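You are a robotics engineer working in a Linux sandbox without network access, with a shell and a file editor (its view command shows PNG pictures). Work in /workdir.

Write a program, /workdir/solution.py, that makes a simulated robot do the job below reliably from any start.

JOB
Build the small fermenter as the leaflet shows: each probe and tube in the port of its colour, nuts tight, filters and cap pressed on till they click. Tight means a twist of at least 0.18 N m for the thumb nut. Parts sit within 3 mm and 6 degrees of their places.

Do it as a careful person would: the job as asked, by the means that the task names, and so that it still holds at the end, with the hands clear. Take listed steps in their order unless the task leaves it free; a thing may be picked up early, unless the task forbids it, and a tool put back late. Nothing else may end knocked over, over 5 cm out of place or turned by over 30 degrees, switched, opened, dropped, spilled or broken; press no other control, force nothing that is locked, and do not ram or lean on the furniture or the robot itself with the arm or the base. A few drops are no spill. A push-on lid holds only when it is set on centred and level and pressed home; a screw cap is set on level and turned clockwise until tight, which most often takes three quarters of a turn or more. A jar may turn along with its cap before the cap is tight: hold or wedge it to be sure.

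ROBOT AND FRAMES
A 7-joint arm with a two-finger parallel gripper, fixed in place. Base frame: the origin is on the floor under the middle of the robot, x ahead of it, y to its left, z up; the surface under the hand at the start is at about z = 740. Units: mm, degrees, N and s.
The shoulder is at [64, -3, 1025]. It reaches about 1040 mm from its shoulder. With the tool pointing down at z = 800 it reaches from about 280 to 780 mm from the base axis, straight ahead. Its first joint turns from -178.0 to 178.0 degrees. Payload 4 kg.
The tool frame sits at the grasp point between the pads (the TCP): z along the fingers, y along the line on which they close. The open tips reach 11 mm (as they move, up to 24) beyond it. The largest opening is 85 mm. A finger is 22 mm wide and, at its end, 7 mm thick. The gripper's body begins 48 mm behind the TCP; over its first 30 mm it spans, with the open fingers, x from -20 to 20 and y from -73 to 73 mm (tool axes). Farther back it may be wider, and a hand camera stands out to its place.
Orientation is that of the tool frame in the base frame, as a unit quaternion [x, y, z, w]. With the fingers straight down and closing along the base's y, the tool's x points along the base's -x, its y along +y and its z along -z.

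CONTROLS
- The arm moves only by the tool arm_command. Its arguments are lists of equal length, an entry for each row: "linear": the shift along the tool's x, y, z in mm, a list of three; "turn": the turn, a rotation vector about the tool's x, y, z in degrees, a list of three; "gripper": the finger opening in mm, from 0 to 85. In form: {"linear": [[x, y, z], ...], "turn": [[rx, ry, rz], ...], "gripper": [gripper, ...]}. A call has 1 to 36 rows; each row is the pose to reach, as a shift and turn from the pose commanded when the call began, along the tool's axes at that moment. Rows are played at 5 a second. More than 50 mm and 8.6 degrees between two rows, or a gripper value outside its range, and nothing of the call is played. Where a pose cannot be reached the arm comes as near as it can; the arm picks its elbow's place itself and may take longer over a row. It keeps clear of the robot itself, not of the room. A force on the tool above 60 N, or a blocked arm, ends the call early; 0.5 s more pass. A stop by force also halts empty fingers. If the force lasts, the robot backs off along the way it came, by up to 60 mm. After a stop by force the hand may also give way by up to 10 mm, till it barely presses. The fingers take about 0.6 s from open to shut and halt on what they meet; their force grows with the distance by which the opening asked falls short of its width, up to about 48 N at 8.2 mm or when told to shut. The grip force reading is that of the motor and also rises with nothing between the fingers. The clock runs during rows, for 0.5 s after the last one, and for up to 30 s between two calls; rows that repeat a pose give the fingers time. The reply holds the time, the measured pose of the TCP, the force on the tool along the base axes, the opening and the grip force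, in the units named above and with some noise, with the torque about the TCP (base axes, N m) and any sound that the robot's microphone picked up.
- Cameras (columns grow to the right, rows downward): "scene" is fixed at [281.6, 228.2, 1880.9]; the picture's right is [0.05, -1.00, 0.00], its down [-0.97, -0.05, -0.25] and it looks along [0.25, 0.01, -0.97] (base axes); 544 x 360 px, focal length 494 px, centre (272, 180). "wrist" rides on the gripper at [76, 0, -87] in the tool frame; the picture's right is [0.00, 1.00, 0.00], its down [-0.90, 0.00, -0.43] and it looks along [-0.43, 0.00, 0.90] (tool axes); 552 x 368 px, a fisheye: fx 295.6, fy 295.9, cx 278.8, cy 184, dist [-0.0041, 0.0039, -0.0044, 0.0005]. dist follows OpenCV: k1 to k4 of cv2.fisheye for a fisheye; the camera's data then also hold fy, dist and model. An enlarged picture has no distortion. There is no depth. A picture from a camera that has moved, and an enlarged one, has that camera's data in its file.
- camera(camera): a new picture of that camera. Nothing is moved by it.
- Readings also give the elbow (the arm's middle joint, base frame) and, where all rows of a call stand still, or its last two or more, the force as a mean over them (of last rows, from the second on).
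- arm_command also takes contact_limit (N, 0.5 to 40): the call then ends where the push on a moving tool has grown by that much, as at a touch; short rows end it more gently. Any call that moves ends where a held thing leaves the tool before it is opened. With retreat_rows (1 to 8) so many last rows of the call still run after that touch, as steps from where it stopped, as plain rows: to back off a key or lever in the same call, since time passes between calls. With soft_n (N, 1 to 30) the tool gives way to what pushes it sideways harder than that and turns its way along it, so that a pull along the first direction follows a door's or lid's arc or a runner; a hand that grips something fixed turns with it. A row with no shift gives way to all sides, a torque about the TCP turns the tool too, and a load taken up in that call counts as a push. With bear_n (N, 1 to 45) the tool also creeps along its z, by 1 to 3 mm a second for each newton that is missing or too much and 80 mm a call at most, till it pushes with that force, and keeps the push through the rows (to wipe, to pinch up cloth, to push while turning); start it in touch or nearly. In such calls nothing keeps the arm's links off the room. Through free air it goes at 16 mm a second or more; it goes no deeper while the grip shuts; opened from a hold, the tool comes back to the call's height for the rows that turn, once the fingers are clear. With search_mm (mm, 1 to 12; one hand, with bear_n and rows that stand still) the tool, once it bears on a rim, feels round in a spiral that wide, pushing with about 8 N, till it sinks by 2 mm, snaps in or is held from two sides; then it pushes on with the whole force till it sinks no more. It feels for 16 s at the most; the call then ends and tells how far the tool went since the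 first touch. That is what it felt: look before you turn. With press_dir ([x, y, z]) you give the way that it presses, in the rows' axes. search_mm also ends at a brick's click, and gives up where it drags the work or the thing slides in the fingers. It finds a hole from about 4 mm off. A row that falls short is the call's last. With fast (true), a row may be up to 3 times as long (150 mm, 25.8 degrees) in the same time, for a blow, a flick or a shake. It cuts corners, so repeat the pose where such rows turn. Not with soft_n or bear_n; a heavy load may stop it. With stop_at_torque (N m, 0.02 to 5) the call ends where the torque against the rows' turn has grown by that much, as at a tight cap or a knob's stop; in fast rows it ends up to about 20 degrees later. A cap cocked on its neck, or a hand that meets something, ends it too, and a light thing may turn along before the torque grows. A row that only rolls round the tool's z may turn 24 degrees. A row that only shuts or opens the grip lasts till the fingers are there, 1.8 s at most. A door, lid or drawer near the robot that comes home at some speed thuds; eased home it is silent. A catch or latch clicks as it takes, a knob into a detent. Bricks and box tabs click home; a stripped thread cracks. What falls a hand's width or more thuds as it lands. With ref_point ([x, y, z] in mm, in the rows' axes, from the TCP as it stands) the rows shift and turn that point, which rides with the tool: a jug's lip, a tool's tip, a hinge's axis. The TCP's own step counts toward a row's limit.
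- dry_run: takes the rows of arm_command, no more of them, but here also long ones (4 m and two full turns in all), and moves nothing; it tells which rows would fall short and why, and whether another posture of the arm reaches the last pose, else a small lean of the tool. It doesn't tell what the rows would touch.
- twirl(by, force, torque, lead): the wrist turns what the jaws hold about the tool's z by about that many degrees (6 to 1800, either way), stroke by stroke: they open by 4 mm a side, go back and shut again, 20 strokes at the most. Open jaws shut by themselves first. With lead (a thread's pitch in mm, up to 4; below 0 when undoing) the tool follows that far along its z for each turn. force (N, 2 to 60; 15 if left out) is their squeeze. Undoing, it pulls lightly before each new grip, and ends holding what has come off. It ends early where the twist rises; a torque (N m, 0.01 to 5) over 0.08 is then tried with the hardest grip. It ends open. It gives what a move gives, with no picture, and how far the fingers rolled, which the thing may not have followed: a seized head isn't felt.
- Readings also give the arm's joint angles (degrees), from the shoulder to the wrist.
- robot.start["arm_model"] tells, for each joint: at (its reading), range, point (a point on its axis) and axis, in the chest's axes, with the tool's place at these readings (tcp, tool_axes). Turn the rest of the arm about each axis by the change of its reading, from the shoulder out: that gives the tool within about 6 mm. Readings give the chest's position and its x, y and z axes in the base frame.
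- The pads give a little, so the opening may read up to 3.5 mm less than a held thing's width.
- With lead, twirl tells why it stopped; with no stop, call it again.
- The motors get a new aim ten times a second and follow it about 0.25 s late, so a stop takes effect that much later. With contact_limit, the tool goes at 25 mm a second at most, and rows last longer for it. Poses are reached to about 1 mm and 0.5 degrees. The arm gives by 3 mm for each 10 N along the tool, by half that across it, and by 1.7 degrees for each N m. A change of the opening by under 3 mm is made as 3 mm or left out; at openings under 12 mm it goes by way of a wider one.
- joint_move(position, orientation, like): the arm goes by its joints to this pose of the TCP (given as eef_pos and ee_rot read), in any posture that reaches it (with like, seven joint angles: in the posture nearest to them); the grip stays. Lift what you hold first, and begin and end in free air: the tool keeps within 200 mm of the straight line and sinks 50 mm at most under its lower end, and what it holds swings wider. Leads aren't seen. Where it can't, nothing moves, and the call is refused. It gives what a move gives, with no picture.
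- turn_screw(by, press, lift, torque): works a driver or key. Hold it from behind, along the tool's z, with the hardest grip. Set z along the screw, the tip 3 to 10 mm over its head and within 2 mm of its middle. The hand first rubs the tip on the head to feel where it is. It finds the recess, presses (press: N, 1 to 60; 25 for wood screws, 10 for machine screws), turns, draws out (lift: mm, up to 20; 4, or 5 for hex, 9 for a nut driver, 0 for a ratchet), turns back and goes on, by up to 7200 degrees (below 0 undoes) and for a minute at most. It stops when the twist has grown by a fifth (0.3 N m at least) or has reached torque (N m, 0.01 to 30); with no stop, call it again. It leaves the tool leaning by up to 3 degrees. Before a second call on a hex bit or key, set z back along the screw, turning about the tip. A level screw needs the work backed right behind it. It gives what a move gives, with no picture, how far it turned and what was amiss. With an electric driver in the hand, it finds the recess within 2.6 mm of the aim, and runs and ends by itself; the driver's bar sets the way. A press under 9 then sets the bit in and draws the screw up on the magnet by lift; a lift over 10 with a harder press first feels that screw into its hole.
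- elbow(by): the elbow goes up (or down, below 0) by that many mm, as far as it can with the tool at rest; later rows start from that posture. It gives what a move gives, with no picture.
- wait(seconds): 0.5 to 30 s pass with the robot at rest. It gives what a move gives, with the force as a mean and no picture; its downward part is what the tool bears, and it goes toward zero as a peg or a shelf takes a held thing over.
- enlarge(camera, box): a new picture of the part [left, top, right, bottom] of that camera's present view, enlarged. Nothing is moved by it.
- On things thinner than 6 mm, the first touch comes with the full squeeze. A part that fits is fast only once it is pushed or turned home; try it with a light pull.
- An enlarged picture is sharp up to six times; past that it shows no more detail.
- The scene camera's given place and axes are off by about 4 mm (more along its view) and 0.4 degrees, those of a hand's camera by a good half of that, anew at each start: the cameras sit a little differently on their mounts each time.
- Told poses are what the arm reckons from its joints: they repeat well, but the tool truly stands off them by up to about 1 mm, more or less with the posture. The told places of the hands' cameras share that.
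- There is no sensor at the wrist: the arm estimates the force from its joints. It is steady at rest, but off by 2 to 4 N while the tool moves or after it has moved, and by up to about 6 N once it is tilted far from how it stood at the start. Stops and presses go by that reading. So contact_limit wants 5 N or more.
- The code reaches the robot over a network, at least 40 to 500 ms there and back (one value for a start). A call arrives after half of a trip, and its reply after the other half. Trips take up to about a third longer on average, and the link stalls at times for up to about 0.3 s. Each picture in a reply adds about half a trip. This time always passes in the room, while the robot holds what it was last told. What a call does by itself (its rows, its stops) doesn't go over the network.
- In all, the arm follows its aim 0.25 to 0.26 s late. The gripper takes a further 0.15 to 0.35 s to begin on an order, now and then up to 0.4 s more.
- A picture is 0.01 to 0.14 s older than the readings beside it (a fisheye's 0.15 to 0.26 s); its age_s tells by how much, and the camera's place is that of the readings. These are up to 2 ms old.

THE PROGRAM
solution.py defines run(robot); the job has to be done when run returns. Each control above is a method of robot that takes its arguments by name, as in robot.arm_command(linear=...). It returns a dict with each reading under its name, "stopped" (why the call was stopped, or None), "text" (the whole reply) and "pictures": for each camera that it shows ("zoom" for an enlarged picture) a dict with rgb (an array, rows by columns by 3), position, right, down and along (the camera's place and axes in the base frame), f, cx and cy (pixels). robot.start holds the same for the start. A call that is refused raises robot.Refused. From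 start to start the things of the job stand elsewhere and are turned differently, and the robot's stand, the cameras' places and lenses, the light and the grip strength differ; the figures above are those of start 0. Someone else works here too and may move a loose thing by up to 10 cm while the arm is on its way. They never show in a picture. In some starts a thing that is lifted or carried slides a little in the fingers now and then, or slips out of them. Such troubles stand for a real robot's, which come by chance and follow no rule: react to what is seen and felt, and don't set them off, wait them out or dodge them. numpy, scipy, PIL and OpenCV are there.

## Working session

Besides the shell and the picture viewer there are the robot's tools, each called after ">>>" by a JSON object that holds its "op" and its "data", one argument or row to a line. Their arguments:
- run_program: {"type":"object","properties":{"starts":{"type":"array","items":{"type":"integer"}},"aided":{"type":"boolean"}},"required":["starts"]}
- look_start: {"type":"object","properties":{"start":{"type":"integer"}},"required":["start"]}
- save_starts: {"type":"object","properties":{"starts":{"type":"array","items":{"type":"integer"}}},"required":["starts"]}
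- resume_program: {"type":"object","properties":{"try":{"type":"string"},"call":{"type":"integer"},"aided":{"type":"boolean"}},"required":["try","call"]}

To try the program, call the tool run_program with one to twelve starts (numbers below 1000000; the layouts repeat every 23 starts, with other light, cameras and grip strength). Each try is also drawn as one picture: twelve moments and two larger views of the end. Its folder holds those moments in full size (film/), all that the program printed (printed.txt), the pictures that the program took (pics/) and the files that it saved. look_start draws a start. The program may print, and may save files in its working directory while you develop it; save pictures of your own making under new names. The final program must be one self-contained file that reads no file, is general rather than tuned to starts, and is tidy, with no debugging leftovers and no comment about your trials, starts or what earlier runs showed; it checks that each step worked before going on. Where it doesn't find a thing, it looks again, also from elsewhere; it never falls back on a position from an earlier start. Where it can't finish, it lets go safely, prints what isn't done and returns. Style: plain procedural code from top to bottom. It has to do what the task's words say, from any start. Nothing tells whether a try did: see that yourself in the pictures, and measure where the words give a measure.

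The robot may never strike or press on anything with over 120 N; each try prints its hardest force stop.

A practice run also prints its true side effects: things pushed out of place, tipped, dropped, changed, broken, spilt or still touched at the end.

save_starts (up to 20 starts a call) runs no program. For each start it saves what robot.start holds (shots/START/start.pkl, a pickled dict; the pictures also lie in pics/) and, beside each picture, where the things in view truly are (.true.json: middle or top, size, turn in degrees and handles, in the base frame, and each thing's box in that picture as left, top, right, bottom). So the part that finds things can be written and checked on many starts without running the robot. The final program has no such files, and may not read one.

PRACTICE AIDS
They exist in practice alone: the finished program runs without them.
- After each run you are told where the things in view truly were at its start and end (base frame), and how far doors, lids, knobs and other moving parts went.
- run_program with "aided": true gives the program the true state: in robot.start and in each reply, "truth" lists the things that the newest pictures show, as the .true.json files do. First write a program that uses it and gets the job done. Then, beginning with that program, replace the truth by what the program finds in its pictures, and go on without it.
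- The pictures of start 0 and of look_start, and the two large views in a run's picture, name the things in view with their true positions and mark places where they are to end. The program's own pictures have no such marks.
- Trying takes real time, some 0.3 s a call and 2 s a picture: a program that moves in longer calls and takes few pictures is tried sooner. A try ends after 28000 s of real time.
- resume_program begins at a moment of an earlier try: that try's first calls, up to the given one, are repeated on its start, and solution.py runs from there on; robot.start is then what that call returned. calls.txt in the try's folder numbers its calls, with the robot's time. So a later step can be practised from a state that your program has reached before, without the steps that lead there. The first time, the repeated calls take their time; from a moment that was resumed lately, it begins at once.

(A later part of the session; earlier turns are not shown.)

View /workdir/v/s.png

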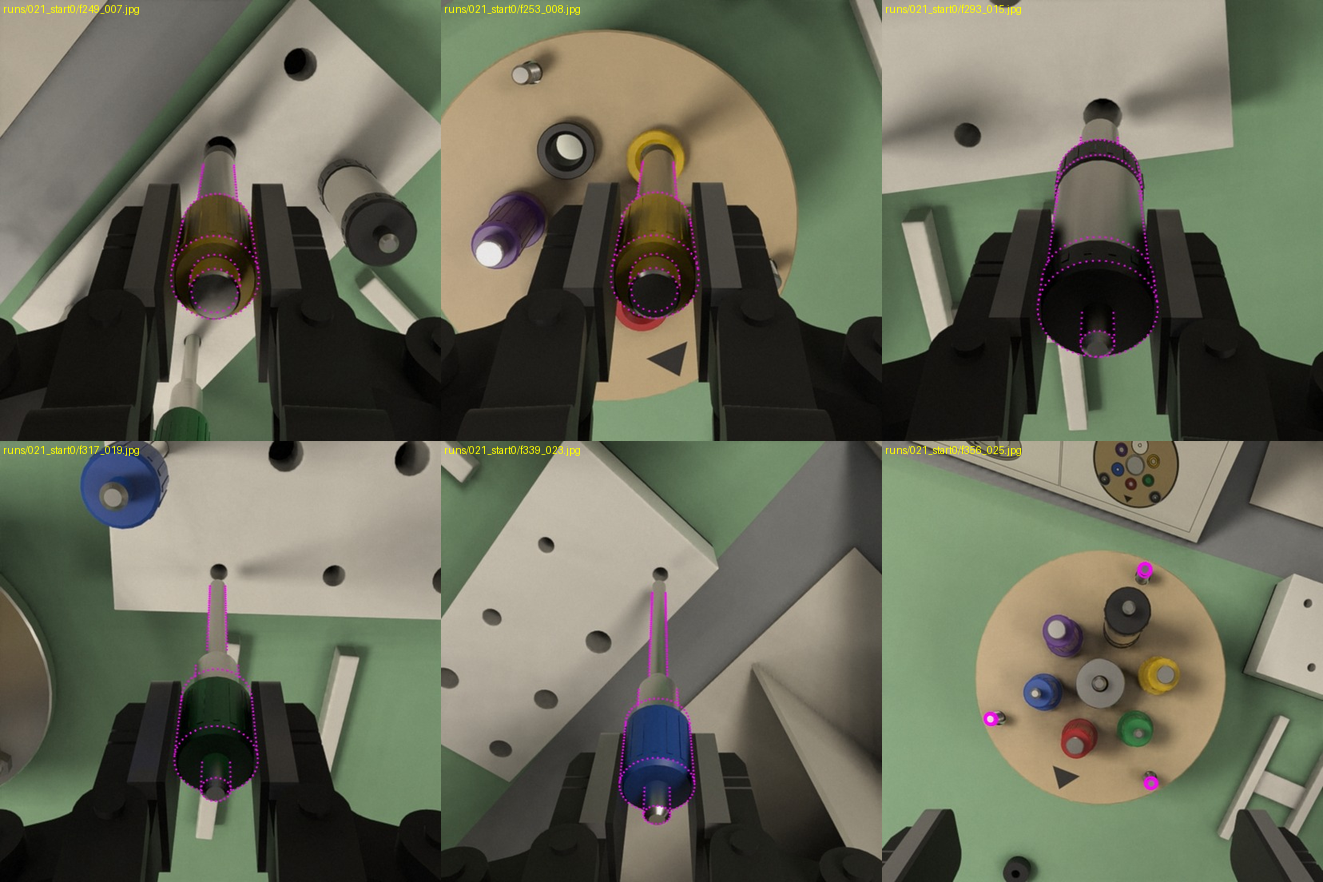

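```bash
cd /workdir && ls dev runs && wc -l dev/*.py
```

```text
dev:
build.py
cal0.py
dl.py
e1.py
e2.py
e3.py
e4.py
e5.py
e6.py
fit0.py
hd.py
hooks.py
lib0.py
m1.py
m10.py
m11.py
m12.py
m2.py
m3.py
m4.py
m5.py
m6.py
m7.py
m8.py
m9.py
p0_head.py
p1_motion.py
p2_edges.py
p3_find.py
p4_close.py
p5_hand.py
p6_job.py
pk.py
rect.py
x1.py
x2.py
xs.py

runs:
002_start1
003_start0
005_start0
006_start0
007_start0
008_start0
009_start6
010_start0
010_start6
011_start1
011_start11
011_start13
011_start16
011_start19
011_start2
011_start3
011_start4
011_start5
011_start7
012_start0
013_start0
014_start0
015_start0
016_start0
017_start0
018_start0
019_start0
020_start0
021_start0
   13 dev/build.py
   32 dev/cal0.py
   19 dev/dl.py
   15 dev/e1.py
   32 dev/e2.py
   10 dev/e3.py
   16 dev/e4.py
   22 dev/e5.py
   30 dev/e6.py
   24 dev/fit0.py
   13 dev/hd.py
   53 dev/hooks.py
   51 dev/lib0.py
   14 dev/m1.py
   23 dev/m10.py
   11 dev/m11.py
    5 dev/m12.py
    9 dev/m2.py
   26 dev/m3.py
   48 dev/m4.py
    5 dev/m5.py
   10 dev/m6.py
    7 dev/m7.py
   16 dev/m8.py
   24 dev/m9.py
   89 dev/p0_head.py
  246 dev/p1_motion.py
  172 dev/p2_edges.py
  127 dev/p3_find.py
  221 dev/p4_close.py
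  149 dev/p5_hand.py
   21 dev/p6_job.py
   14 dev/pk.py
   25 dev/rect.py
   21 dev/x1.py
   13 dev/x2.py
   16 dev/xs.py
 1642 total
```

```bash
cd /workdir && cat dev/p0_head.py dev/p1_motion.py
```

```text
"""Builds the small fermenter in the order of its leaflet. Units: mm, degrees, N."""
import functools
import itertools

import cv2
import numpy as np
from scipy.optimize import least_squares
from scipy.spatial.transform import Rotation

EAST, NORTH, UP = np.eye(3)
LEVEL = np.eye(3)
TABLE = 740.0

SHOULDER = np.array([60.0, 0.0, 1025.0])
UPPER_ARM, FOREARM, HAND_LENGTH = 420.8, 314.4, 309.5
LONGEST_STRETCH = 722.0
STAND_HEIGHT, SIDE_ROOM = 310.0, 100.0

# Ranges of log lightness, log red/green and log blue/green, once the mat has set the white balance.
MAT_TINT = np.array([-0.19, 0.0, -0.17])
COLOURS = {
    "mat": [(-1.0, 0.3), (-0.26, -0.12), (-0.23, -0.11)],
    "metal": [(-1.3, 0.8), (-0.07, 0.05), (-0.08, 0.10)],
    "white": [(-0.2, 0.8), (-0.06, 0.05), (-0.08, 0.10)],
    "black": [(-2.0, -0.3), (-0.07, 0.07), (-0.10, 0.08)],
    "tan": [(-0.6, 0.5), (0.06, 0.18), (-0.25, -0.10)],
    "red": [(-1.5, 0.2), (0.35, 1.5), (-0.3, 0.1)],
    "green": [(-1.5, -0.2), (-1.0, -0.26), (-0.7, -0.22)],
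    "yellow": [(-1.2, 0.3), (0.0, 0.3), (-1.4, -0.35)],
    "purple": [(-1.5, 0.1), (0.08, 0.6), (0.2, 0.9)],
    "blue": [(-1.5, 0.3), (-0.7, -0.05), (0.15, 0.9)],
}

# Parts are turned shapes, given as (radius, height over the foot): the outer profile, the bore and the rims that
# show as edges. A patch is (inner radius, outer radius, height, colour) of a face seen from above.
PROBE = dict(outer=[(6, 0), (6, 74), (9, 74), (9, 106), (5, 106), (5, 112)],
             rims=[(9, 74), (9, 106), (5, 106), (4.5, 112)])
SHAPES = {
    "vessel": dict(outer=[(85, 0), (85, 12), (11, 12), (11, 39.3)], rims=[(84.25, 12), (11, 39.3), (7.1, 40), (4.1, 37)],
                   patch=(70, 82, 12, "metal")),
    "plate": dict(outer=[(83, 0), (83, 10), (15, 10), (15, 32)], rims=[(83, 9), (14.5, 32), (5, 32)],
                  patch=(52, 62, 10, "tan")),
    "gasket": dict(outer=[(67, 0), (67, 5)], bore=[(52, 0), (52, 5)], rims=[(67, 5), (52, 5)],
                   patch=(54, 65, 5, "red")),
    "motor": dict(outer=[(19, 0), (19, 72)], rims=[(16.5, 72), (19, 66), (19, 24), (19, 0)],
                  patch=(0, 14, 72, "metal")),
    "impeller": dict(outer=[(9, 0), (9, 7), (17, 7), (17, 9), (9, 9), (9, 18)], bore=[(4.5, 0), (4.5, 16), (6.5, 18)],
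                     rims=[(17, 9), (9, 18), (6.5, 18), (4.5, 16)], patch=(7, 16, 11, "metal")),
    "nut": dict(outer=[(13, 0), (13, 14.5)], bore=[(4.2, 0), (4.2, 14), (4.6, 14.5)],
                rims=[(12.8, 14.5), (4.6, 14.5), (13, 0)], patch=(6, 11.5, 14.5, "black")),
    "white filter": dict(outer=[(8.5, 0), (8.5, 10), (16, 10), (16, 19), (3, 19), (3, 27)],
                         rims=[(16, 19), (16, 10), (3, 27)], patch=(4, 14, 19, "white")),
    "blue filter": dict(outer=[(8.5, 0), (8.5, 10), (13, 10), (13, 19), (3, 19), (3, 27)],
                        rims=[(13, 19), (13, 10), (3, 27)], patch=(6, 11.5, 19, "blue")),
    "sleeve": dict(outer=[(9, 0), (9, 20)], bore=[(4.5, 0), (4.5, 18), (6.5, 20)],
                   rims=[(9, 20), (6.5, 20), (4.5, 18), (9, 0)], patch=(6.5, 8.2, 20, "white")),
    "cap": dict(outer=[(8.5, 0), (8.5, 17), (6.5, 19)], rims=[(8.5, 17), (6.5, 19), (8.5, 0)],
                patch=(0, 8, 14, "green")),
    "shaft": dict(outer=[(2.5, 0), (4, 1.5), (4, 132.5), (2.5, 134)], rims=[(4, 1.5), (4, 132.5), (2.5, 134)]),
    "purple probe": dict(PROBE, patch=(0, 8, 92, "purple")),
    "yellow probe": dict(PROBE, patch=(0, 8, 92, "yellow")),
    "red probe": dict(PROBE, patch=(0, 8, 92, "red")),
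    "condenser": dict(outer=[(6, 0), (6, 29), (11.5, 29), (11.5, 39), (10.8, 39), (10.8, 78), (11.5, 78), (11.5, 86),
                             (3, 86), (3, 95)], rims=[(11.5, 29), (11.5, 39), (11.5, 78), (11.5, 86), (3, 95)],
                      patch=(0, 10, 84, "black")),
    "harvest tube": dict(outer=[(3, 0), (3, 65), (6, 65), (6, 83), (9, 83), (9, 107), (3, 107), (3, 116)],
                         rims=[(9, 83), (9, 107), (3, 116)], patch=(0, 8, 97, "green")),
    "sparger": dict(outer=[(3, 0), (3, 80), (6, 80), (6, 98), (9, 98), (9, 122), (3, 122), (3, 131)],
                    rims=[(9, 98), (9, 122), (3, 131)], patch=(0, 8, 112, "blue")),
}
LOOSE = {"plate": 1, "vessel": 1, "gasket": 1, "blue filter": 1, "cap": 1, "white filter": 1, "nut": 3, "motor": 1,
         "impeller": 2, "sleeve": 1}
# Holes of the rack, as (away from the front row, along the rows) from the shaft's hole.
RACK = {"shaft": (0, 0), "harvest tube": (0, 48), "condenser": (0, -48), "sparger": (48, 72), "red probe": (48, 24),
        "yellow probe": (48, -24), "purple probe": (48, -72)}
RACK_FLOOR, RACK_TOP, GASKET_STAND = 5.0, 35.0, 12.0
# Angles round the plate, from its triangle.
PORTS = {"red probe": 0, "harvest tube": 60, "yellow probe": 120, "condenser": 180, "purple probe": 240, "sparger": 300}
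STUDS = (50, 180, 310)
PORT_CIRCLE, STUD_CIRCLE = 37.0, 72.0
# Where the fingers take a part: its width there, and the height of their tips over its foot.
GRIPS = {"shaft": (8, 104), "impeller": (44, 2.5), "sleeve": (18, 3), "gasket": (15, -1), "plate": (30, 17),
         "nut": (26, 3), "purple probe": (18, 82), "yellow probe": (18, 82), "red probe": (18, 82),
         "condenser": (22.5, 62), "harvest tube": (18, 88), "sparger": (18, 103), "motor": (38, 46),
         "cap": (17, 4), "white filter": (32, 9), "blue filter": (26, 9)}

STATE = {}


# ---------------------------------------------------------------- geometry of the arm and the hand

def unit(vectors):
    vectors = np.asarray(vectors, float)
    return vectors / np.maximum(np.linalg.norm(vectors, axis=-1, keepdims=True), 1e-9)


def spin(degrees):
    return Rotation.from_euler("z", degrees, degrees=True).as_matrix()


def polar(radius, degrees, z=0.0):
    return np.array([radius * np.cos(np.radians(degrees)), radius * np.sin(np.radians(degrees)), z])


def bearing(vector):
    return float(np.degrees(np.arctan2(vector[1], vector[0])))


def wrap(degrees):
    return (degrees + 180.0) % 360.0 - 180.0


def span(a, b):
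    """Distance between two places as seen from above."""
    return float(np.hypot(a[0] - b[0], a[1] - b[1]))


def hand_frame(heading, lean):
    """Fingers down, leaning toward the heading; the camera is on that side too."""
    return spin(heading) @ Rotation.from_euler("y", -lean, degrees=True).as_matrix() @ np.diag([1.0, -1.0, -1.0])


def stretch(position, frame):
    return float(np.linalg.norm(position - HAND_LENGTH * frame[:, 2] - SHOULDER))


def posture(position, frame):
    """Joint angles for a pose, with the elbow straight up."""
    wrist = position - HAND_LENGTH * frame[:, 2] - SHOULDER
    reach = np.linalg.norm(wrist)
    elbow = np.arccos(np.clip((reach ** 2 - UPPER_ARM ** 2 - FOREARM ** 2) / (2 * UPPER_ARM * FOREARM), -1, 1))
    shoulder = np.arccos(wrist[2] / reach) - np.arctan2(FOREARM * np.sin(elbow), UPPER_ARM + FOREARM * np.cos(elbow))
    forearm = spin(bearing(wrist)) @ Rotation.from_euler("y", shoulder + elbow).as_matrix()
    m = forearm.T @ frame @ spin(180)
    return np.degrees([np.radians(bearing(wrist)), shoulder, 0.0, elbow, -np.arctan2(m[1, 2], m[0, 2]),
                       np.arccos(np.clip(m[2, 2], -1, 1)), -np.arctan2(m[2, 1], -m[2, 0])])


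def awkwardness(position, frame):
    """Zero for an easy pose, growing toward the limits of the arm and infinite beyond them."""
    reach, joints = stretch(position, frame), posture(position, frame)
    if not 260 < reach < LONGEST_STRETCH or abs(joints[4]) > 100 or joints[5] > 112 or abs(joints[6]) > 165:
        return np.inf
    return (max(0.0, reach - 680) / 15) ** 2 + (max(0.0, 30 - joints[5]) / 8) ** 2 \
        + (joints[4] / 50) ** 2 + (joints[6] / 130) ** 2


def tip_depth(opening):
    """How far the finger tips stand beyond the TCP."""
    return float(np.sqrt(57.5 ** 2 - (opening / 2 - 5.7) ** 2) - 33.0)


def block(x, y, z, step):
    """Points on the faces of a box."""
    axes = [np.linspace(a, b, int(abs(b - a) / step) + 2) for a, b in (x, y, z)]
    points = np.stack(np.meshgrid(*axes), -1).reshape(-1, 3)
    return points[sum((points[:, i] == axes[i][0]) | (points[:, i] == axes[i][-1]) for i in range(3)) > 0]


@functools.lru_cache(maxsize=None)
def hand_points(opening):
    """Points on the skin of the hand, in the tool frame."""
    tip, half = tip_depth(opening), opening / 2
    side = [block((-11, 11), (half, half + 7), (tip - 7, tip), 3.5),
            block((-11, 11), (half, half + 13.5), (tip - 38, tip - 7), 4.5),
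            block((-14, 14), (half, half + 31), (tip - 56, tip - 43), 6),
            block((-14, 14), (half, half + 15), (tip - 43, tip - 38), 6)]
    for share in np.linspace(0.2, 1, 5):
        y, z = (half + 7) * (1 - share) + 13 * share, (tip - 44) * (1 - share) - 77 * share
        side.append(block((-19.5, 19.5), (y - 6.5, y + 6.5), (z - 3, z + 3), 6.5))
        y, z = (half + 25) * (1 - share) + 61 * share, (tip - 50) * (1 - share) - 68 * share
        side.append(block((-14, 14), (y - 7, y + 7), (z - 4, z + 4), 7))
    side = np.vstack(side)
    return np.vstack([side, side * [1, -1, 1], block((-20, 20), (-20, 20), (-60, -48), 5),
                      block((-20, 20), (-43, 43), (-95, -60), 10), block((-56, 38), (-38, 38), (-135, -80), 14),
                      block((62, 99), (-15, 15), (-118, -77), 10), block((-48, 76), (-50, 50), (-350, -135), 30)])


def clearance(points, columns):
    """Least distance from points to upright tubes (x, y, inner radius, outer radius, top) and the room."""
    near, far, right, left = STATE["mat"]
    x, y, height = (points - TABLE * UP).T
    leaflet = far + 5 + 0.5 * height - x
    behind_rack = np.maximum(far + 40 - x, y - (left - 690))
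    corner = np.maximum(far - 38 - x, left - 215 - y)
    stands = np.maximum(np.minimum(leaflet, np.minimum(behind_rack, corner)), height - STAND_HEIGHT)
    least = min(stands.min(), np.min(y - right + SIDE_ROOM), np.min(np.maximum(left + 20 - y, height - 150)))
    middle = points.mean(0)
    size = np.max(np.hypot(*(points - middle)[:, :2].T))
    for x, y, inner, outer, top in columns:
        low = points[points[:, 2] < top + 25]
        if len(low) and span(middle, (x, y)) < size + outer + 25:
            r = np.hypot(low[:, 0] - x, low[:, 1] - y)
            aside, above = np.maximum(r - outer, inner - r if inner else -np.inf), low[:, 2] - top
            gaps = np.where((aside > 0) & (above > 0), np.hypot(aside, above), np.maximum(aside, above))
            least = min(least, gaps.min())
    return float(least)


def hand_clearance(position, frame, opening, columns):
    return clearance(position + hand_points(round(opening)) @ frame.T, columns)


# ---------------------------------------------------------------- moving

def note(reply):
    """Keep the readings of a reply."""
    STATE["reading"] = reply
    STATE["position"] = np.array(reply["eef_pos"], float)
    STATE["frame"] = Rotation.from_quat(reply["ee_rot"]).as_matrix()
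    return reply


def adopt_reading():
    """After a call that chose its own end, the pose that was read stands in for the commanded one."""
    STATE["aim"], STATE["aim_frame"] = STATE["position"].copy(), STATE["frame"].copy()


def move(position=None, frame=None, opening=None, step=30.0, rest=0, **options):
    """Go straight to a pose, in rows of at most step mm, and stay for some rows more."""
    position = STATE["aim"] if position is None else np.array(position, float)
    frame = STATE["aim_frame"] if frame is None else frame
    STATE["opening"] = STATE["opening"] if opening is None else float(np.clip(opening, 0, 85))
    shift = STATE["aim_frame"].T @ (position - STATE["aim"])
    turn = Rotation.from_matrix(STATE["aim_frame"].T @ frame).as_rotvec(degrees=True)
    count = int(np.clip(np.ceil(max(np.linalg.norm(shift) / step, np.linalg.norm(turn) / 6.0)), 1, 36 - rest))
    shares = np.concatenate([np.arange(1, count + 1) / count, np.ones(rest)])[:, None]
    reply = note(STATE["robot"].arm_command(linear=(shares * shift).tolist(), turn=(shares * turn).tolist(),
                                            gripper=[STATE["opening"]] * len(shares), **options))
    STATE["aim"], STATE["aim_frame"] = position, frame
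    if reply["stopped"] or "bear_n" in options or "soft_n" in options:
        adopt_reading()
    return reply


def swing(position, frame):
    """Go to a pose in free air by the joints, with the elbow up; by a straight move if that is refused."""
    try:
        reply = note(STATE["robot"].joint_move(position=position.tolist(), like=posture(position, frame).tolist(),
                                               orientation=Rotation.from_matrix(frame).as_quat().tolist()))
    except STATE["robot"].Refused:
        return move(position, frame, step=40.0)
    STATE["aim"], STATE["aim_frame"] = position, frame
    if reply["stopped"]:
        adopt_reading()
    return reply


def gate(position, frame, height):
    """The place at travelling height over a position, drawn toward the robot as far as reach demands."""
    place = np.array([position[0], position[1], max(height, position[2])])
    inward = -unit((place - HAND_LENGTH * frame[:, 2] - SHOULDER) * [1, 1, 0])
    for _ in range(60):
        if stretch(place, frame) > max(700.0, min(stretch(position, frame), LONGEST_STRETCH)):
            place = place + 5 * inward
    return place


def travel(position, frame, opening=None):
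    """Rise over everything on the mat, swing across and come down to a pose."""
    position, held = np.array(position, float), STATE["held"]
    hanging = -(STATE["aim_frame"] @ held["grip"][0])[2] if held else 0.0
    height = max([TABLE + 140] + [column[4] for column in obstacles()]) + 45 + max(hanging, 30.0)
    start, end = gate(STATE["aim"], STATE["aim_frame"], height), gate(position, frame, height)
    if np.linalg.norm(start - STATE["aim"]) > 3:
        move(start, step=40.0)
    swing(end, frame)
    if opening is not None and abs(opening - STATE["opening"]) > 0.5:
        move(opening=opening, rest=2)
    move(position, frame, step=35.0, rest=2)
    if np.linalg.norm(STATE["position"] - position) > 6:
        raise RuntimeError("the arm did not get where it was sent")


# ---------------------------------------------------------------- taking pictures

def corrected(pic, correction):
    """A wrist picture with its camera moved by a shift and a turn, given along the camera's own axes."""
    axes = np.array(pic["told"][1:]).T
    turned = axes @ Rotation.from_rotvec(correction[3:6], degrees=True).as_matrix()
    return dict(pic, position=pic["told"][0] + axes @ correction[:3],
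                right=turned[:, 0], down=turned[:, 1], along=turned[:, 2])


def enlarged(box):
    """An enlarged wrist picture; the camera's place in it also gives the newest pose of the hand."""
    pic = dict(STATE["robot"].enlarge(camera="wrist", box=[int(round(v)) for v in box])["pictures"]["zoom"])
    pic["told"] = [np.array(pic[key], float) for key in ("position", "right", "down", "along")]
    pic["opening"], pic["held"] = round(STATE["reading"]["opening"]), STATE["held"] and STATE["held"]["kind"]
    STATE["frame"] = Rotation.from_matrix(np.array(pic["told"][1:]).T @ STATE["camera_axes"].T).as_matrix()
    STATE["position"] = pic["told"][0] - STATE["frame"] @ STATE["camera_place"]
    return corrected(pic, STATE["correction"])


def snap(point, radius):
    """An enlarged wrist picture of the ball of that radius round a point."""
    lens = STATE["robot"].start["pictures"]["wrist"]
    height, width = lens["rgb"].shape[:2]
    ray = STATE["camera_axes"].T @ (STATE["frame"].T @ (point - STATE["position"]) - STATE["camera_place"])
    angle = np.arctan2(np.hypot(ray[0], ray[1]), ray[2])
    middle = np.array([lens["cx"], lens["cy"]]) + lens["f"] * angle * unit(ray[:2])
    half = np.clip(lens["f"] * np.arcsin(min(0.9, radius / np.linalg.norm(ray))), width / 12, height / 2)
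    middle = np.clip(middle, half, [width - half, height - half])
    return enlarged([*(middle - half), *(middle + half)])


def view_pose(point, distance, swivel=0.0):
    """A pose from which the wrist camera sees a point as nearly from above as the arm allows."""
    best = (np.inf, None, None)
    outward = bearing(point - SHOULDER)
    for slant, ahead in itertools.product(range(-15, 50, 5), (8, 16, 0)):
        eye = point + distance * (UP * np.cos(np.radians(slant)) - polar(np.sin(np.radians(slant)), outward))
        for lean in range(0, 50, 4):
            frame = hand_frame(outward + swivel, lean)
            ray = STATE["camera_axes"].T @ frame.T @ unit(point - eye)
            above = np.degrees(np.arctan2(-ray[1], ray[2]))
            position = eye - frame @ STATE["camera_place"]
            if abs(above - ahead) <= 2 and abs(ray[0]) < 0.55:
                cost = awkwardness(position, frame) + (slant / 12) ** 2 + ((above - 10) / 12) ** 2
                if cost < best[0] and hand_clearance(position, frame, 85, obstacles()) > 20:
                    best = (cost, position, frame)
    return best[1:]


def look_from_above(point, distance, radius, swivel=0.0):
    """Bring the empty, open hand over a point and take a picture; None if there is no such view."""
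    point = np.array(point, float)
    for farther in (1.0, 1.2, 1.5):
        position, frame = view_pose(point, distance * farther, swivel)
        if position is not None:
            travel(position, frame, opening=85.0)
            return snap(point, radius)
    return None
```

```bash
cd /workdir && cat dev/p2_edges.py dev/p3_find.py
```

```text
# ---------------------------------------------------------------- edges in pictures

def project(pic, points):
    """Pixel places of base-frame points in an undistorted picture."""
    q = (np.asarray(points, float) - pic["position"]) @ np.array([pic["right"], pic["down"], pic["along"]]).T
    return q[..., :2] / np.maximum(q[..., 2:], 1.0) * pic["f"] + [pic["cx"], pic["cy"]]


def sample(image, uv):
    """Values of an image at pixel places; zero outside it."""
    flat = (np.asarray(uv).reshape(-1, 2) - 0.5).astype(np.float32)
    count = len(flat)
    flat = np.concatenate([flat, np.zeros((-count % 1024, 2), np.float32)]).reshape(-1, 1024, 2)
    values = cv2.remap(image, flat, None, cv2.INTER_LINEAR)
    return values.reshape((-1,) + image.shape[2:])[:count].reshape(np.shape(uv)[:-1] + image.shape[2:])


def pixels_per_mm(pic, point):
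    return pic["f"] / ((np.asarray(point) - pic["position"]) @ pic["along"])


def edge_field(pic, blur):
    """Edge direction (as a doubled angle) at each pixel, near 1 in length on a clear edge."""
    key = ("edges", round(blur, 1))
    if key not in pic:
        light = np.log(pic["rgb"].astype(np.float32) + 25.0)
        grey = light.mean(2, keepdims=True)
        smooth = cv2.GaussianBlur(grey + 1.5 * (light - grey), (0, 0), key[1])
        gx = cv2.Scharr(smooth, cv2.CV_32F, 1, 0) / 32
        gy = cv2.Scharr(smooth, cv2.CV_32F, 0, 1) / 32
        field = np.dstack([(gx * gx - gy * gy).sum(2), 2 * (gx * gy).sum(2)])
        size = np.sqrt(np.hypot(field[..., 0], field[..., 1])) + 1e-9
        reach = 2 * int(1.5 * blur + 0.5) + 1
        peak = cv2.dilate(size, cv2.getStructuringElement(cv2.MORPH_ELLIPSE, (reach, reach)))
        floor = max(3.0 * np.percentile(size, 30), 0.015 / blur)
        pic[key] = (field / (size * (peak + floor))[..., None]).astype(np.float32)
    return pic[key]


def inside(shape, foot, axis, points):
    """Which points lie in the material of a turned shape."""
    rel = points - foot
    z = rel @ axis
    r = np.sqrt(np.maximum((rel * rel).sum(-1) - z * z, 0.0))
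    outer = np.array(shape["outer"], float)
    solid = (z > outer[0, 1] + 0.1) & (z < outer[-1, 1] - 0.1) & (r < np.interp(z, outer[:, 1], outer[:, 0]) - 0.1)
    if "bore" in shape:
        bore = np.array(shape["bore"], float)
        solid &= r > np.interp(z, bore[:, 1], bore[:, 0]) + 0.1
    return solid


def unhidden(edges, eye, solids):
    """The edge points that none of the solids, each (shape, foot, axis), hides from the eye."""
    rays = unit(eye - edges[:, :3])
    steps = np.concatenate([np.arange(0.5, 6, 0.5), np.arange(6, 40, 1.5), np.arange(40, 130, 4.0)])
    points = edges[:, None, :3] + rays[:, None] * steps[:, None]
    seen = np.ones(len(edges), bool)
    for shape, foot, axis in solids:
        seen &= ~inside(shape, foot, axis, points).any(1)
    return edges[seen]


def circle(centre, radius, axis=UP, spacing=1.2):
    """Edge points of a circle: rows of place and direction."""
    a = unit(np.cross(axis, [1.0, 0.0, 0.0] if abs(axis[0]) < 0.9 else UP))
    b = np.cross(axis, a)
    turn = np.linspace(0, 2 * np.pi, int(np.clip(2 * np.pi * radius / spacing, 20, 120)), endpoint=False)[:, None]
    return np.hstack([centre + radius * (a * np.cos(turn) + b * np.sin(turn)), b * np.cos(turn) - a * np.sin(turn)])


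def segment(start, end, spacing=1.2):
    """Edge points of a straight line."""
    length = np.linalg.norm(end - start)
    count = max(2, int(length / spacing))
    share = (np.arange(count)[:, None] + 0.5) / count
    return np.hstack([start + share * (end - start), np.tile((end - start) / length, (count, 1))])


def outline(shape, foot, axis, eye):
    """The edges of a turned shape that show from the eye: its rims and the flanks of its cylinders."""
    foot = np.asarray(foot, float)
    edges = [circle(foot + z * axis, r, axis) for r, z in shape["rims"]]
    toward = eye - foot - ((eye - foot) @ axis) * axis
    distance = np.linalg.norm(toward)
    for (r0, z0), (r1, z1) in zip(shape["outer"], shape["outer"][1:]):
        if r0 == r1 and z1 - z0 > 3 and distance > 1.2 * r0:
            steep = np.clip(abs((eye - foot) @ axis - z1) / distance, 1.0, 6.0)
            ahead = toward / distance
            for sign in (-1, 1):
                flank = r0 * (ahead * r0 / distance + sign * np.cross(axis, ahead) * np.sqrt(1 - (r0 / distance) ** 2))
                edges.append(segment(foot + z0 * axis + flank, foot + z1 * axis + flank, 1.2 * steep))
    return unhidden(np.vstack(edges), eye, [(shape, foot, axis)])


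def edge_directions(pic, edges):
    """Pixel places of edge points and their normals, plain and as doubled angles."""
    uv = project(pic, edges[:, :3])
    along = unit(project(pic, edges[:, :3] + 0.05 * edges[:, 3:]) - uv)
    normal = np.stack([along[:, 1], -along[:, 0]], 1)
    return uv, normal, np.stack([normal[:, 0] ** 2 - normal[:, 1] ** 2, 2 * normal[:, 0] * normal[:, 1]], 1)


def in_view(pic, edges, border=3):
    uv = project(pic, edges[:, :3])
    height, width = pic["rgb"].shape[:2]
    return edges[(uv > border).all(1) & (uv < [width - border, height - border]).all(1)]


def agreement(pic, edges, blur=1.0):
    """How well the picture shows these edges, from about 0 to 1."""
    edges = in_view(pic, edges)
    if len(edges) < 10:
        return 0.0
    uv, _, doubled = edge_directions(pic, edges)
    return float((sample(edge_field(pic, blur), uv) * doubled).sum(1).mean())


def best_shift(pic, edges, first, second, reach):
    """The shift within reach along two directions that lays the edges best on the picture."""
    edges = edges[np.linspace(0, len(edges) - 1, min(len(edges), 260)).astype(int)]
    scale = pixels_per_mm(pic, edges[:, :3].mean(0))
    step = max(1.3 / scale, reach / 40, 0.25)
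    grid = np.arange(-int(reach / step), int(reach / step) + 1) * step
    shifts = (grid[:, None, None] * first + grid[None, :, None] * second).reshape(-1, 3)
    shifts = shifts[np.linalg.norm(shifts, axis=1) <= reach]
    doubled = edge_directions(pic, edges)[2]
    field = edge_field(pic, max(1.0, 0.8 * step * scale))
    scores = (sample(field, project(pic, edges[None, :, :3] + shifts[:, None])) * doubled).sum(2).mean(1)
    return shifts[np.argmax(scores)]


def best_twist(pic, edges, centre, freedoms, spreads, blur):
    """The small motion (shift, rotation vector in degrees about centre) that lays the edges best on the picture.

    Each freedom is a row of six numbers, and its spread says how far the thing may well be off that way."""
    edges = in_view(pic, edges)
    freedoms = np.array(freedoms, float)
    if len(edges) < 10:
        return np.zeros(6)
    uv, normal, doubled = edge_directions(pic, edges)
    moved = [edges[:, :3] + 0.01 * (f[:3] + np.cross(np.radians(f[3:]), edges[:, :3] - centre)) for f in freedoms]
    slopes = np.stack([(project(pic, p) - uv) / 0.01 for p in moved], 2)
    across = np.einsum("nik,ni->nk", slopes, normal)
    stiffness = 0.002 / np.array(spreads, float) ** 2
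    values, vectors = np.linalg.eigh(across.T @ across / len(edges) + np.diag(stiffness) * 10)
    count = len(freedoms)
    pattern = np.array([p for p in itertools.product((0, -1, 1), repeat=count) if np.count_nonzero(p) <= 2])
    pattern = pattern @ (vectors / np.sqrt(values)).T
    field, best, step = edge_field(pic, blur), np.zeros(count), 0.8 * blur
    for _ in range(80):
        tries = best + step * pattern
        scores = (sample(field, uv + np.einsum("nik,tk->tni", slopes, tries)) * doubled).sum(2).mean(1)
        pick = int(np.argmax(scores - tries ** 2 @ stiffness))
        best = tries[pick]
        step *= 0.5 if pick == 0 else 1.0
        if step < 0.03:
            break
    return best @ freedoms


def fit(pic, model, foot, frame, freedoms, spreads, reach, plane=(EAST, NORTH)):
    """Fit a model, a function of foot, frame and eye that gives edges. Returns foot, frame and agreement."""
    foot, eye = np.array(foot, float), pic["position"]
    for width in (reach, 3.0) if reach > 8 else (reach,) if reach > 0 else ():
        foot = foot + best_shift(pic, model(foot, frame, eye), plane[0], plane[1], width)
    for blur in (1.8, 1.0):
        twist = best_twist(pic, model(foot, frame, eye), foot, freedoms, spreads, blur)
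        foot, frame = foot + twist[:3], Rotation.from_rotvec(twist[3:], degrees=True).as_matrix() @ frame
    return foot, frame, agreement(pic, model(foot, frame, eye))


# ---------------------------------------------------------------- finding things from afar

def height_of(kind):
    return SHAPES[kind]["outer"][-1][1]


def radius_of(kind):
    return 22.0 if kind == "impeller" else max(r for r, _ in SHAPES[kind]["outer"])


def floor_of(kind):
    """The height at which a part's foot stands before it is fitted."""
    return TABLE + (RACK_FLOOR if kind in RACK else GASKET_STAND if kind == "gasket" else 0.0)


def colour_match(rgb, colour):
    """From 0 to 1: how well pixel values fit a named colour."""
    light = np.log(np.asarray(rgb, np.float32) + 10.0) - STATE["white"]
    tint = np.stack([light.mean(-1), light[..., 0] - light[..., 1], light[..., 2] - light[..., 1]], -1)
    low, high = np.array(COLOURS[colour], np.float32).T
    excess = (tint - np.clip(tint, low, high)) / np.float32([0.2, 0.04, 0.04])
    return np.exp(-(excess ** 2).sum(-1))


def grid_pixels(pic, xs, ys, z):
    return project(pic, np.stack(np.meshgrid(xs, ys, [z], indexing="ij"), -1)[:, :, 0])


def find_mat(pic):
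    """Take the white balance and the edges of the mat from a wide picture."""
    xs, ys = np.arange(100, 1000, 4.0), np.arange(-700, 1100, 4.0)
    plan = sample(pic["rgb"], grid_pixels(pic, xs, ys, TABLE))
    middle = plan[(xs > 350) & (xs < 650)][:, (ys > 0) & (ys < 500)].reshape(-1, 3)
    STATE["white"] = (np.median(np.log(middle + 10.0), axis=0) - MAT_TINT).astype(np.float32)
    green = cv2.morphologyEx((colour_match(plan, "mat") > 0.4).astype(np.uint8), cv2.MORPH_OPEN, np.ones((5, 5)))
    _, labels, stats, _ = cv2.connectedComponentsWithStats(green)
    i, j = np.nonzero(labels == 1 + np.argmax(stats[1:, cv2.CC_STAT_AREA]))
    STATE["mat"] = (*np.percentile(xs[i], [0.2, 99.8]), *np.percentile(ys[j], [0.2, 99.8]))


def fingers_mask(pic):
    """1 where a wrist picture shows the room, and 0 where it shows the hand."""
    if "room" not in pic:
        pic["room"] = np.ones(pic["rgb"].shape[:2], np.float32)
        axes = np.array(pic["told"][1:]).T @ STATE["camera_axes"].T
        points = hand_points(pic["opening"])
        points = points[(points[:, 2] > -62) & (points[:, 0] < 30)] - STATE["camera_place"]
        for uv in project(pic, pic["told"][0] + points @ axes.T):
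            if np.abs(uv).max() < 1e4:
                cv2.circle(pic["room"], (int(uv[0]), int(uv[1])), int(pic["f"] / 28), 0.0, -1)
    return pic["room"]


def ring_kernels(inner, outer, step):
    """A ring of unit weight, plain and times the doubled angle of its normal."""
    reach = int(outer / step) + 2
    x, y = np.meshgrid(*[np.arange(-reach, reach + 1) * step] * 2)
    r = np.hypot(x, y) + 1e-6
    ring = np.clip(1 - np.abs(r - np.clip(r, inner, outer)) / step, 0, 1)
    ring /= ring.sum()
    return [k.astype(np.float32) for k in (ring, ring * (x * x - y * y) / r ** 2, ring * 2 * x * y / r ** 2)]


def likeness_map(pic, kind, xs, ys):
    """For each place of a grid: how much a picture looks like that part standing there; NaN where it can't tell."""
    step, shape = xs[1] - xs[0], SHAPES[kind]
    inner, outer, z, colour = shape["patch"]
    uv = grid_pixels(pic, xs, ys, floor_of(kind) + z)
    room, patch = sample(fingers_mask(pic), uv), ring_kernels(inner, outer, step)[0]
    seen = cv2.filter2D(room, -1, patch, borderType=cv2.BORDER_CONSTANT)
    score = cv2.filter2D(room * colour_match(sample(pic["rgb"], uv), colour), -1, patch,
                         borderType=cv2.BORDER_CONSTANT) / np.maximum(seen, 0.1)
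    if kind not in RACK:
        rims, edges = [(r, h) for r, h in shape["rims"] if h >= z - 6], 0.0
        for r, h in rims:
            field = edge_field(dict(rgb=sample(pic["rgb"], grid_pixels(pic, xs, ys, floor_of(kind) + h))), 1.0)
            kernels = ring_kernels(r, r, step)
            edges += r ** 0.5 * sum(cv2.filter2D(field[..., i], -1, kernels[i + 1]) for i in range(2))
        score = np.sqrt(np.maximum(score, 0)) * edges / sum(r ** 0.5 for r, _ in rims)
    return np.where(seen > (0.6 if outer > 30 else 0.95), score, np.nan)


def pooled_map(pics, kind, xs, ys):
    """The likeness of a part at each place, from the two pictures that show it best."""
    maps = np.full((len(pics) + 1, len(xs), len(ys)), -1.0, np.float32)
    for index, pic in enumerate(pics):
        coarse = sample(fingers_mask(pic), grid_pixels(pic, xs[::10], ys[::10], floor_of(kind) + height_of(kind))) > 0
        if coarse.any():
            i, j = (slice(max(0, 10 * k.min() - 10), 10 * k.max() + 10) for k in np.nonzero(coarse))
            likeness = np.nan_to_num(likeness_map(pic, kind, xs[i], ys[j]), nan=-1.0)
            maps[index, i, j] = cv2.dilate(likeness.astype(np.float32), np.ones((3, 3))) if len(pics) > 1 else likeness
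    second, best = np.sort(maps, axis=0)[-2:]
    return np.where(second > -1, 0.65 * best + 0.35 * second, 0.9 * best)


def find_rack(pics):
    """Place and bearing of the rack, from the colours of the heads that stand in it, and the likeness found."""
    near, far, right, left = STATE["mat"]
    xs, ys = np.arange(near, far + 120, 2.0), np.arange(right - 80, left + 80, 2.0)
    maps = {kind: pooled_map(pics, kind, xs, ys).clip(0, 1) for kind in RACK if "patch" in SHAPES[kind]}
    best = (0.0, None, None)
    for yaw in range(-180, 180, 2):
        total = 0.0
        for kind, likeness in maps.items():
            offset = spin(yaw)[:2, :2] @ RACK[kind] / 2.0
            total = total + np.roll(likeness, -np.round(offset).astype(int), axis=(0, 1)) / len(maps)
        i, j = np.unravel_index(np.argmax(total), total.shape)
        if total[i, j] > best[0]:
            best = (float(total[i, j]), np.array([xs[i], ys[j], TABLE + RACK_FLOOR]), yaw)
    return best


def candidates(pics, kind, box, count, but=None):
    """The likeliest places of a part within a box (near, far, right, left), away from the things already known."""
    xs, ys = np.arange(box[0] - 70, box[1] + 70, 1.0), np.arange(box[2] - 70, box[3] + 70, 1.0)
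    likeness = pooled_map(pics, kind, xs, ys)
    likeness[(xs < box[0]) | (xs > box[1])] = likeness[:, (ys < box[2]) | (ys > box[3])] = -1.0
    found, taken = [], [(x, y, outer) for x, y, _, outer, _ in obstacles(but) if outer > 8]
    for _ in range(count):
        for x, y, radius in taken:
            cv2.circle(likeness, (int(y - ys[0]), int(x - xs[0])), int(radius + 0.4 * radius_of(kind)), -1.0, -1)
        i, j = np.unravel_index(np.argmax(likeness), likeness.shape)
        found.append((float(likeness[i, j]), np.array([xs[i], ys[j], floor_of(kind)])))
        taken = [(xs[i], ys[j], radius_of(kind))]
    return found
```

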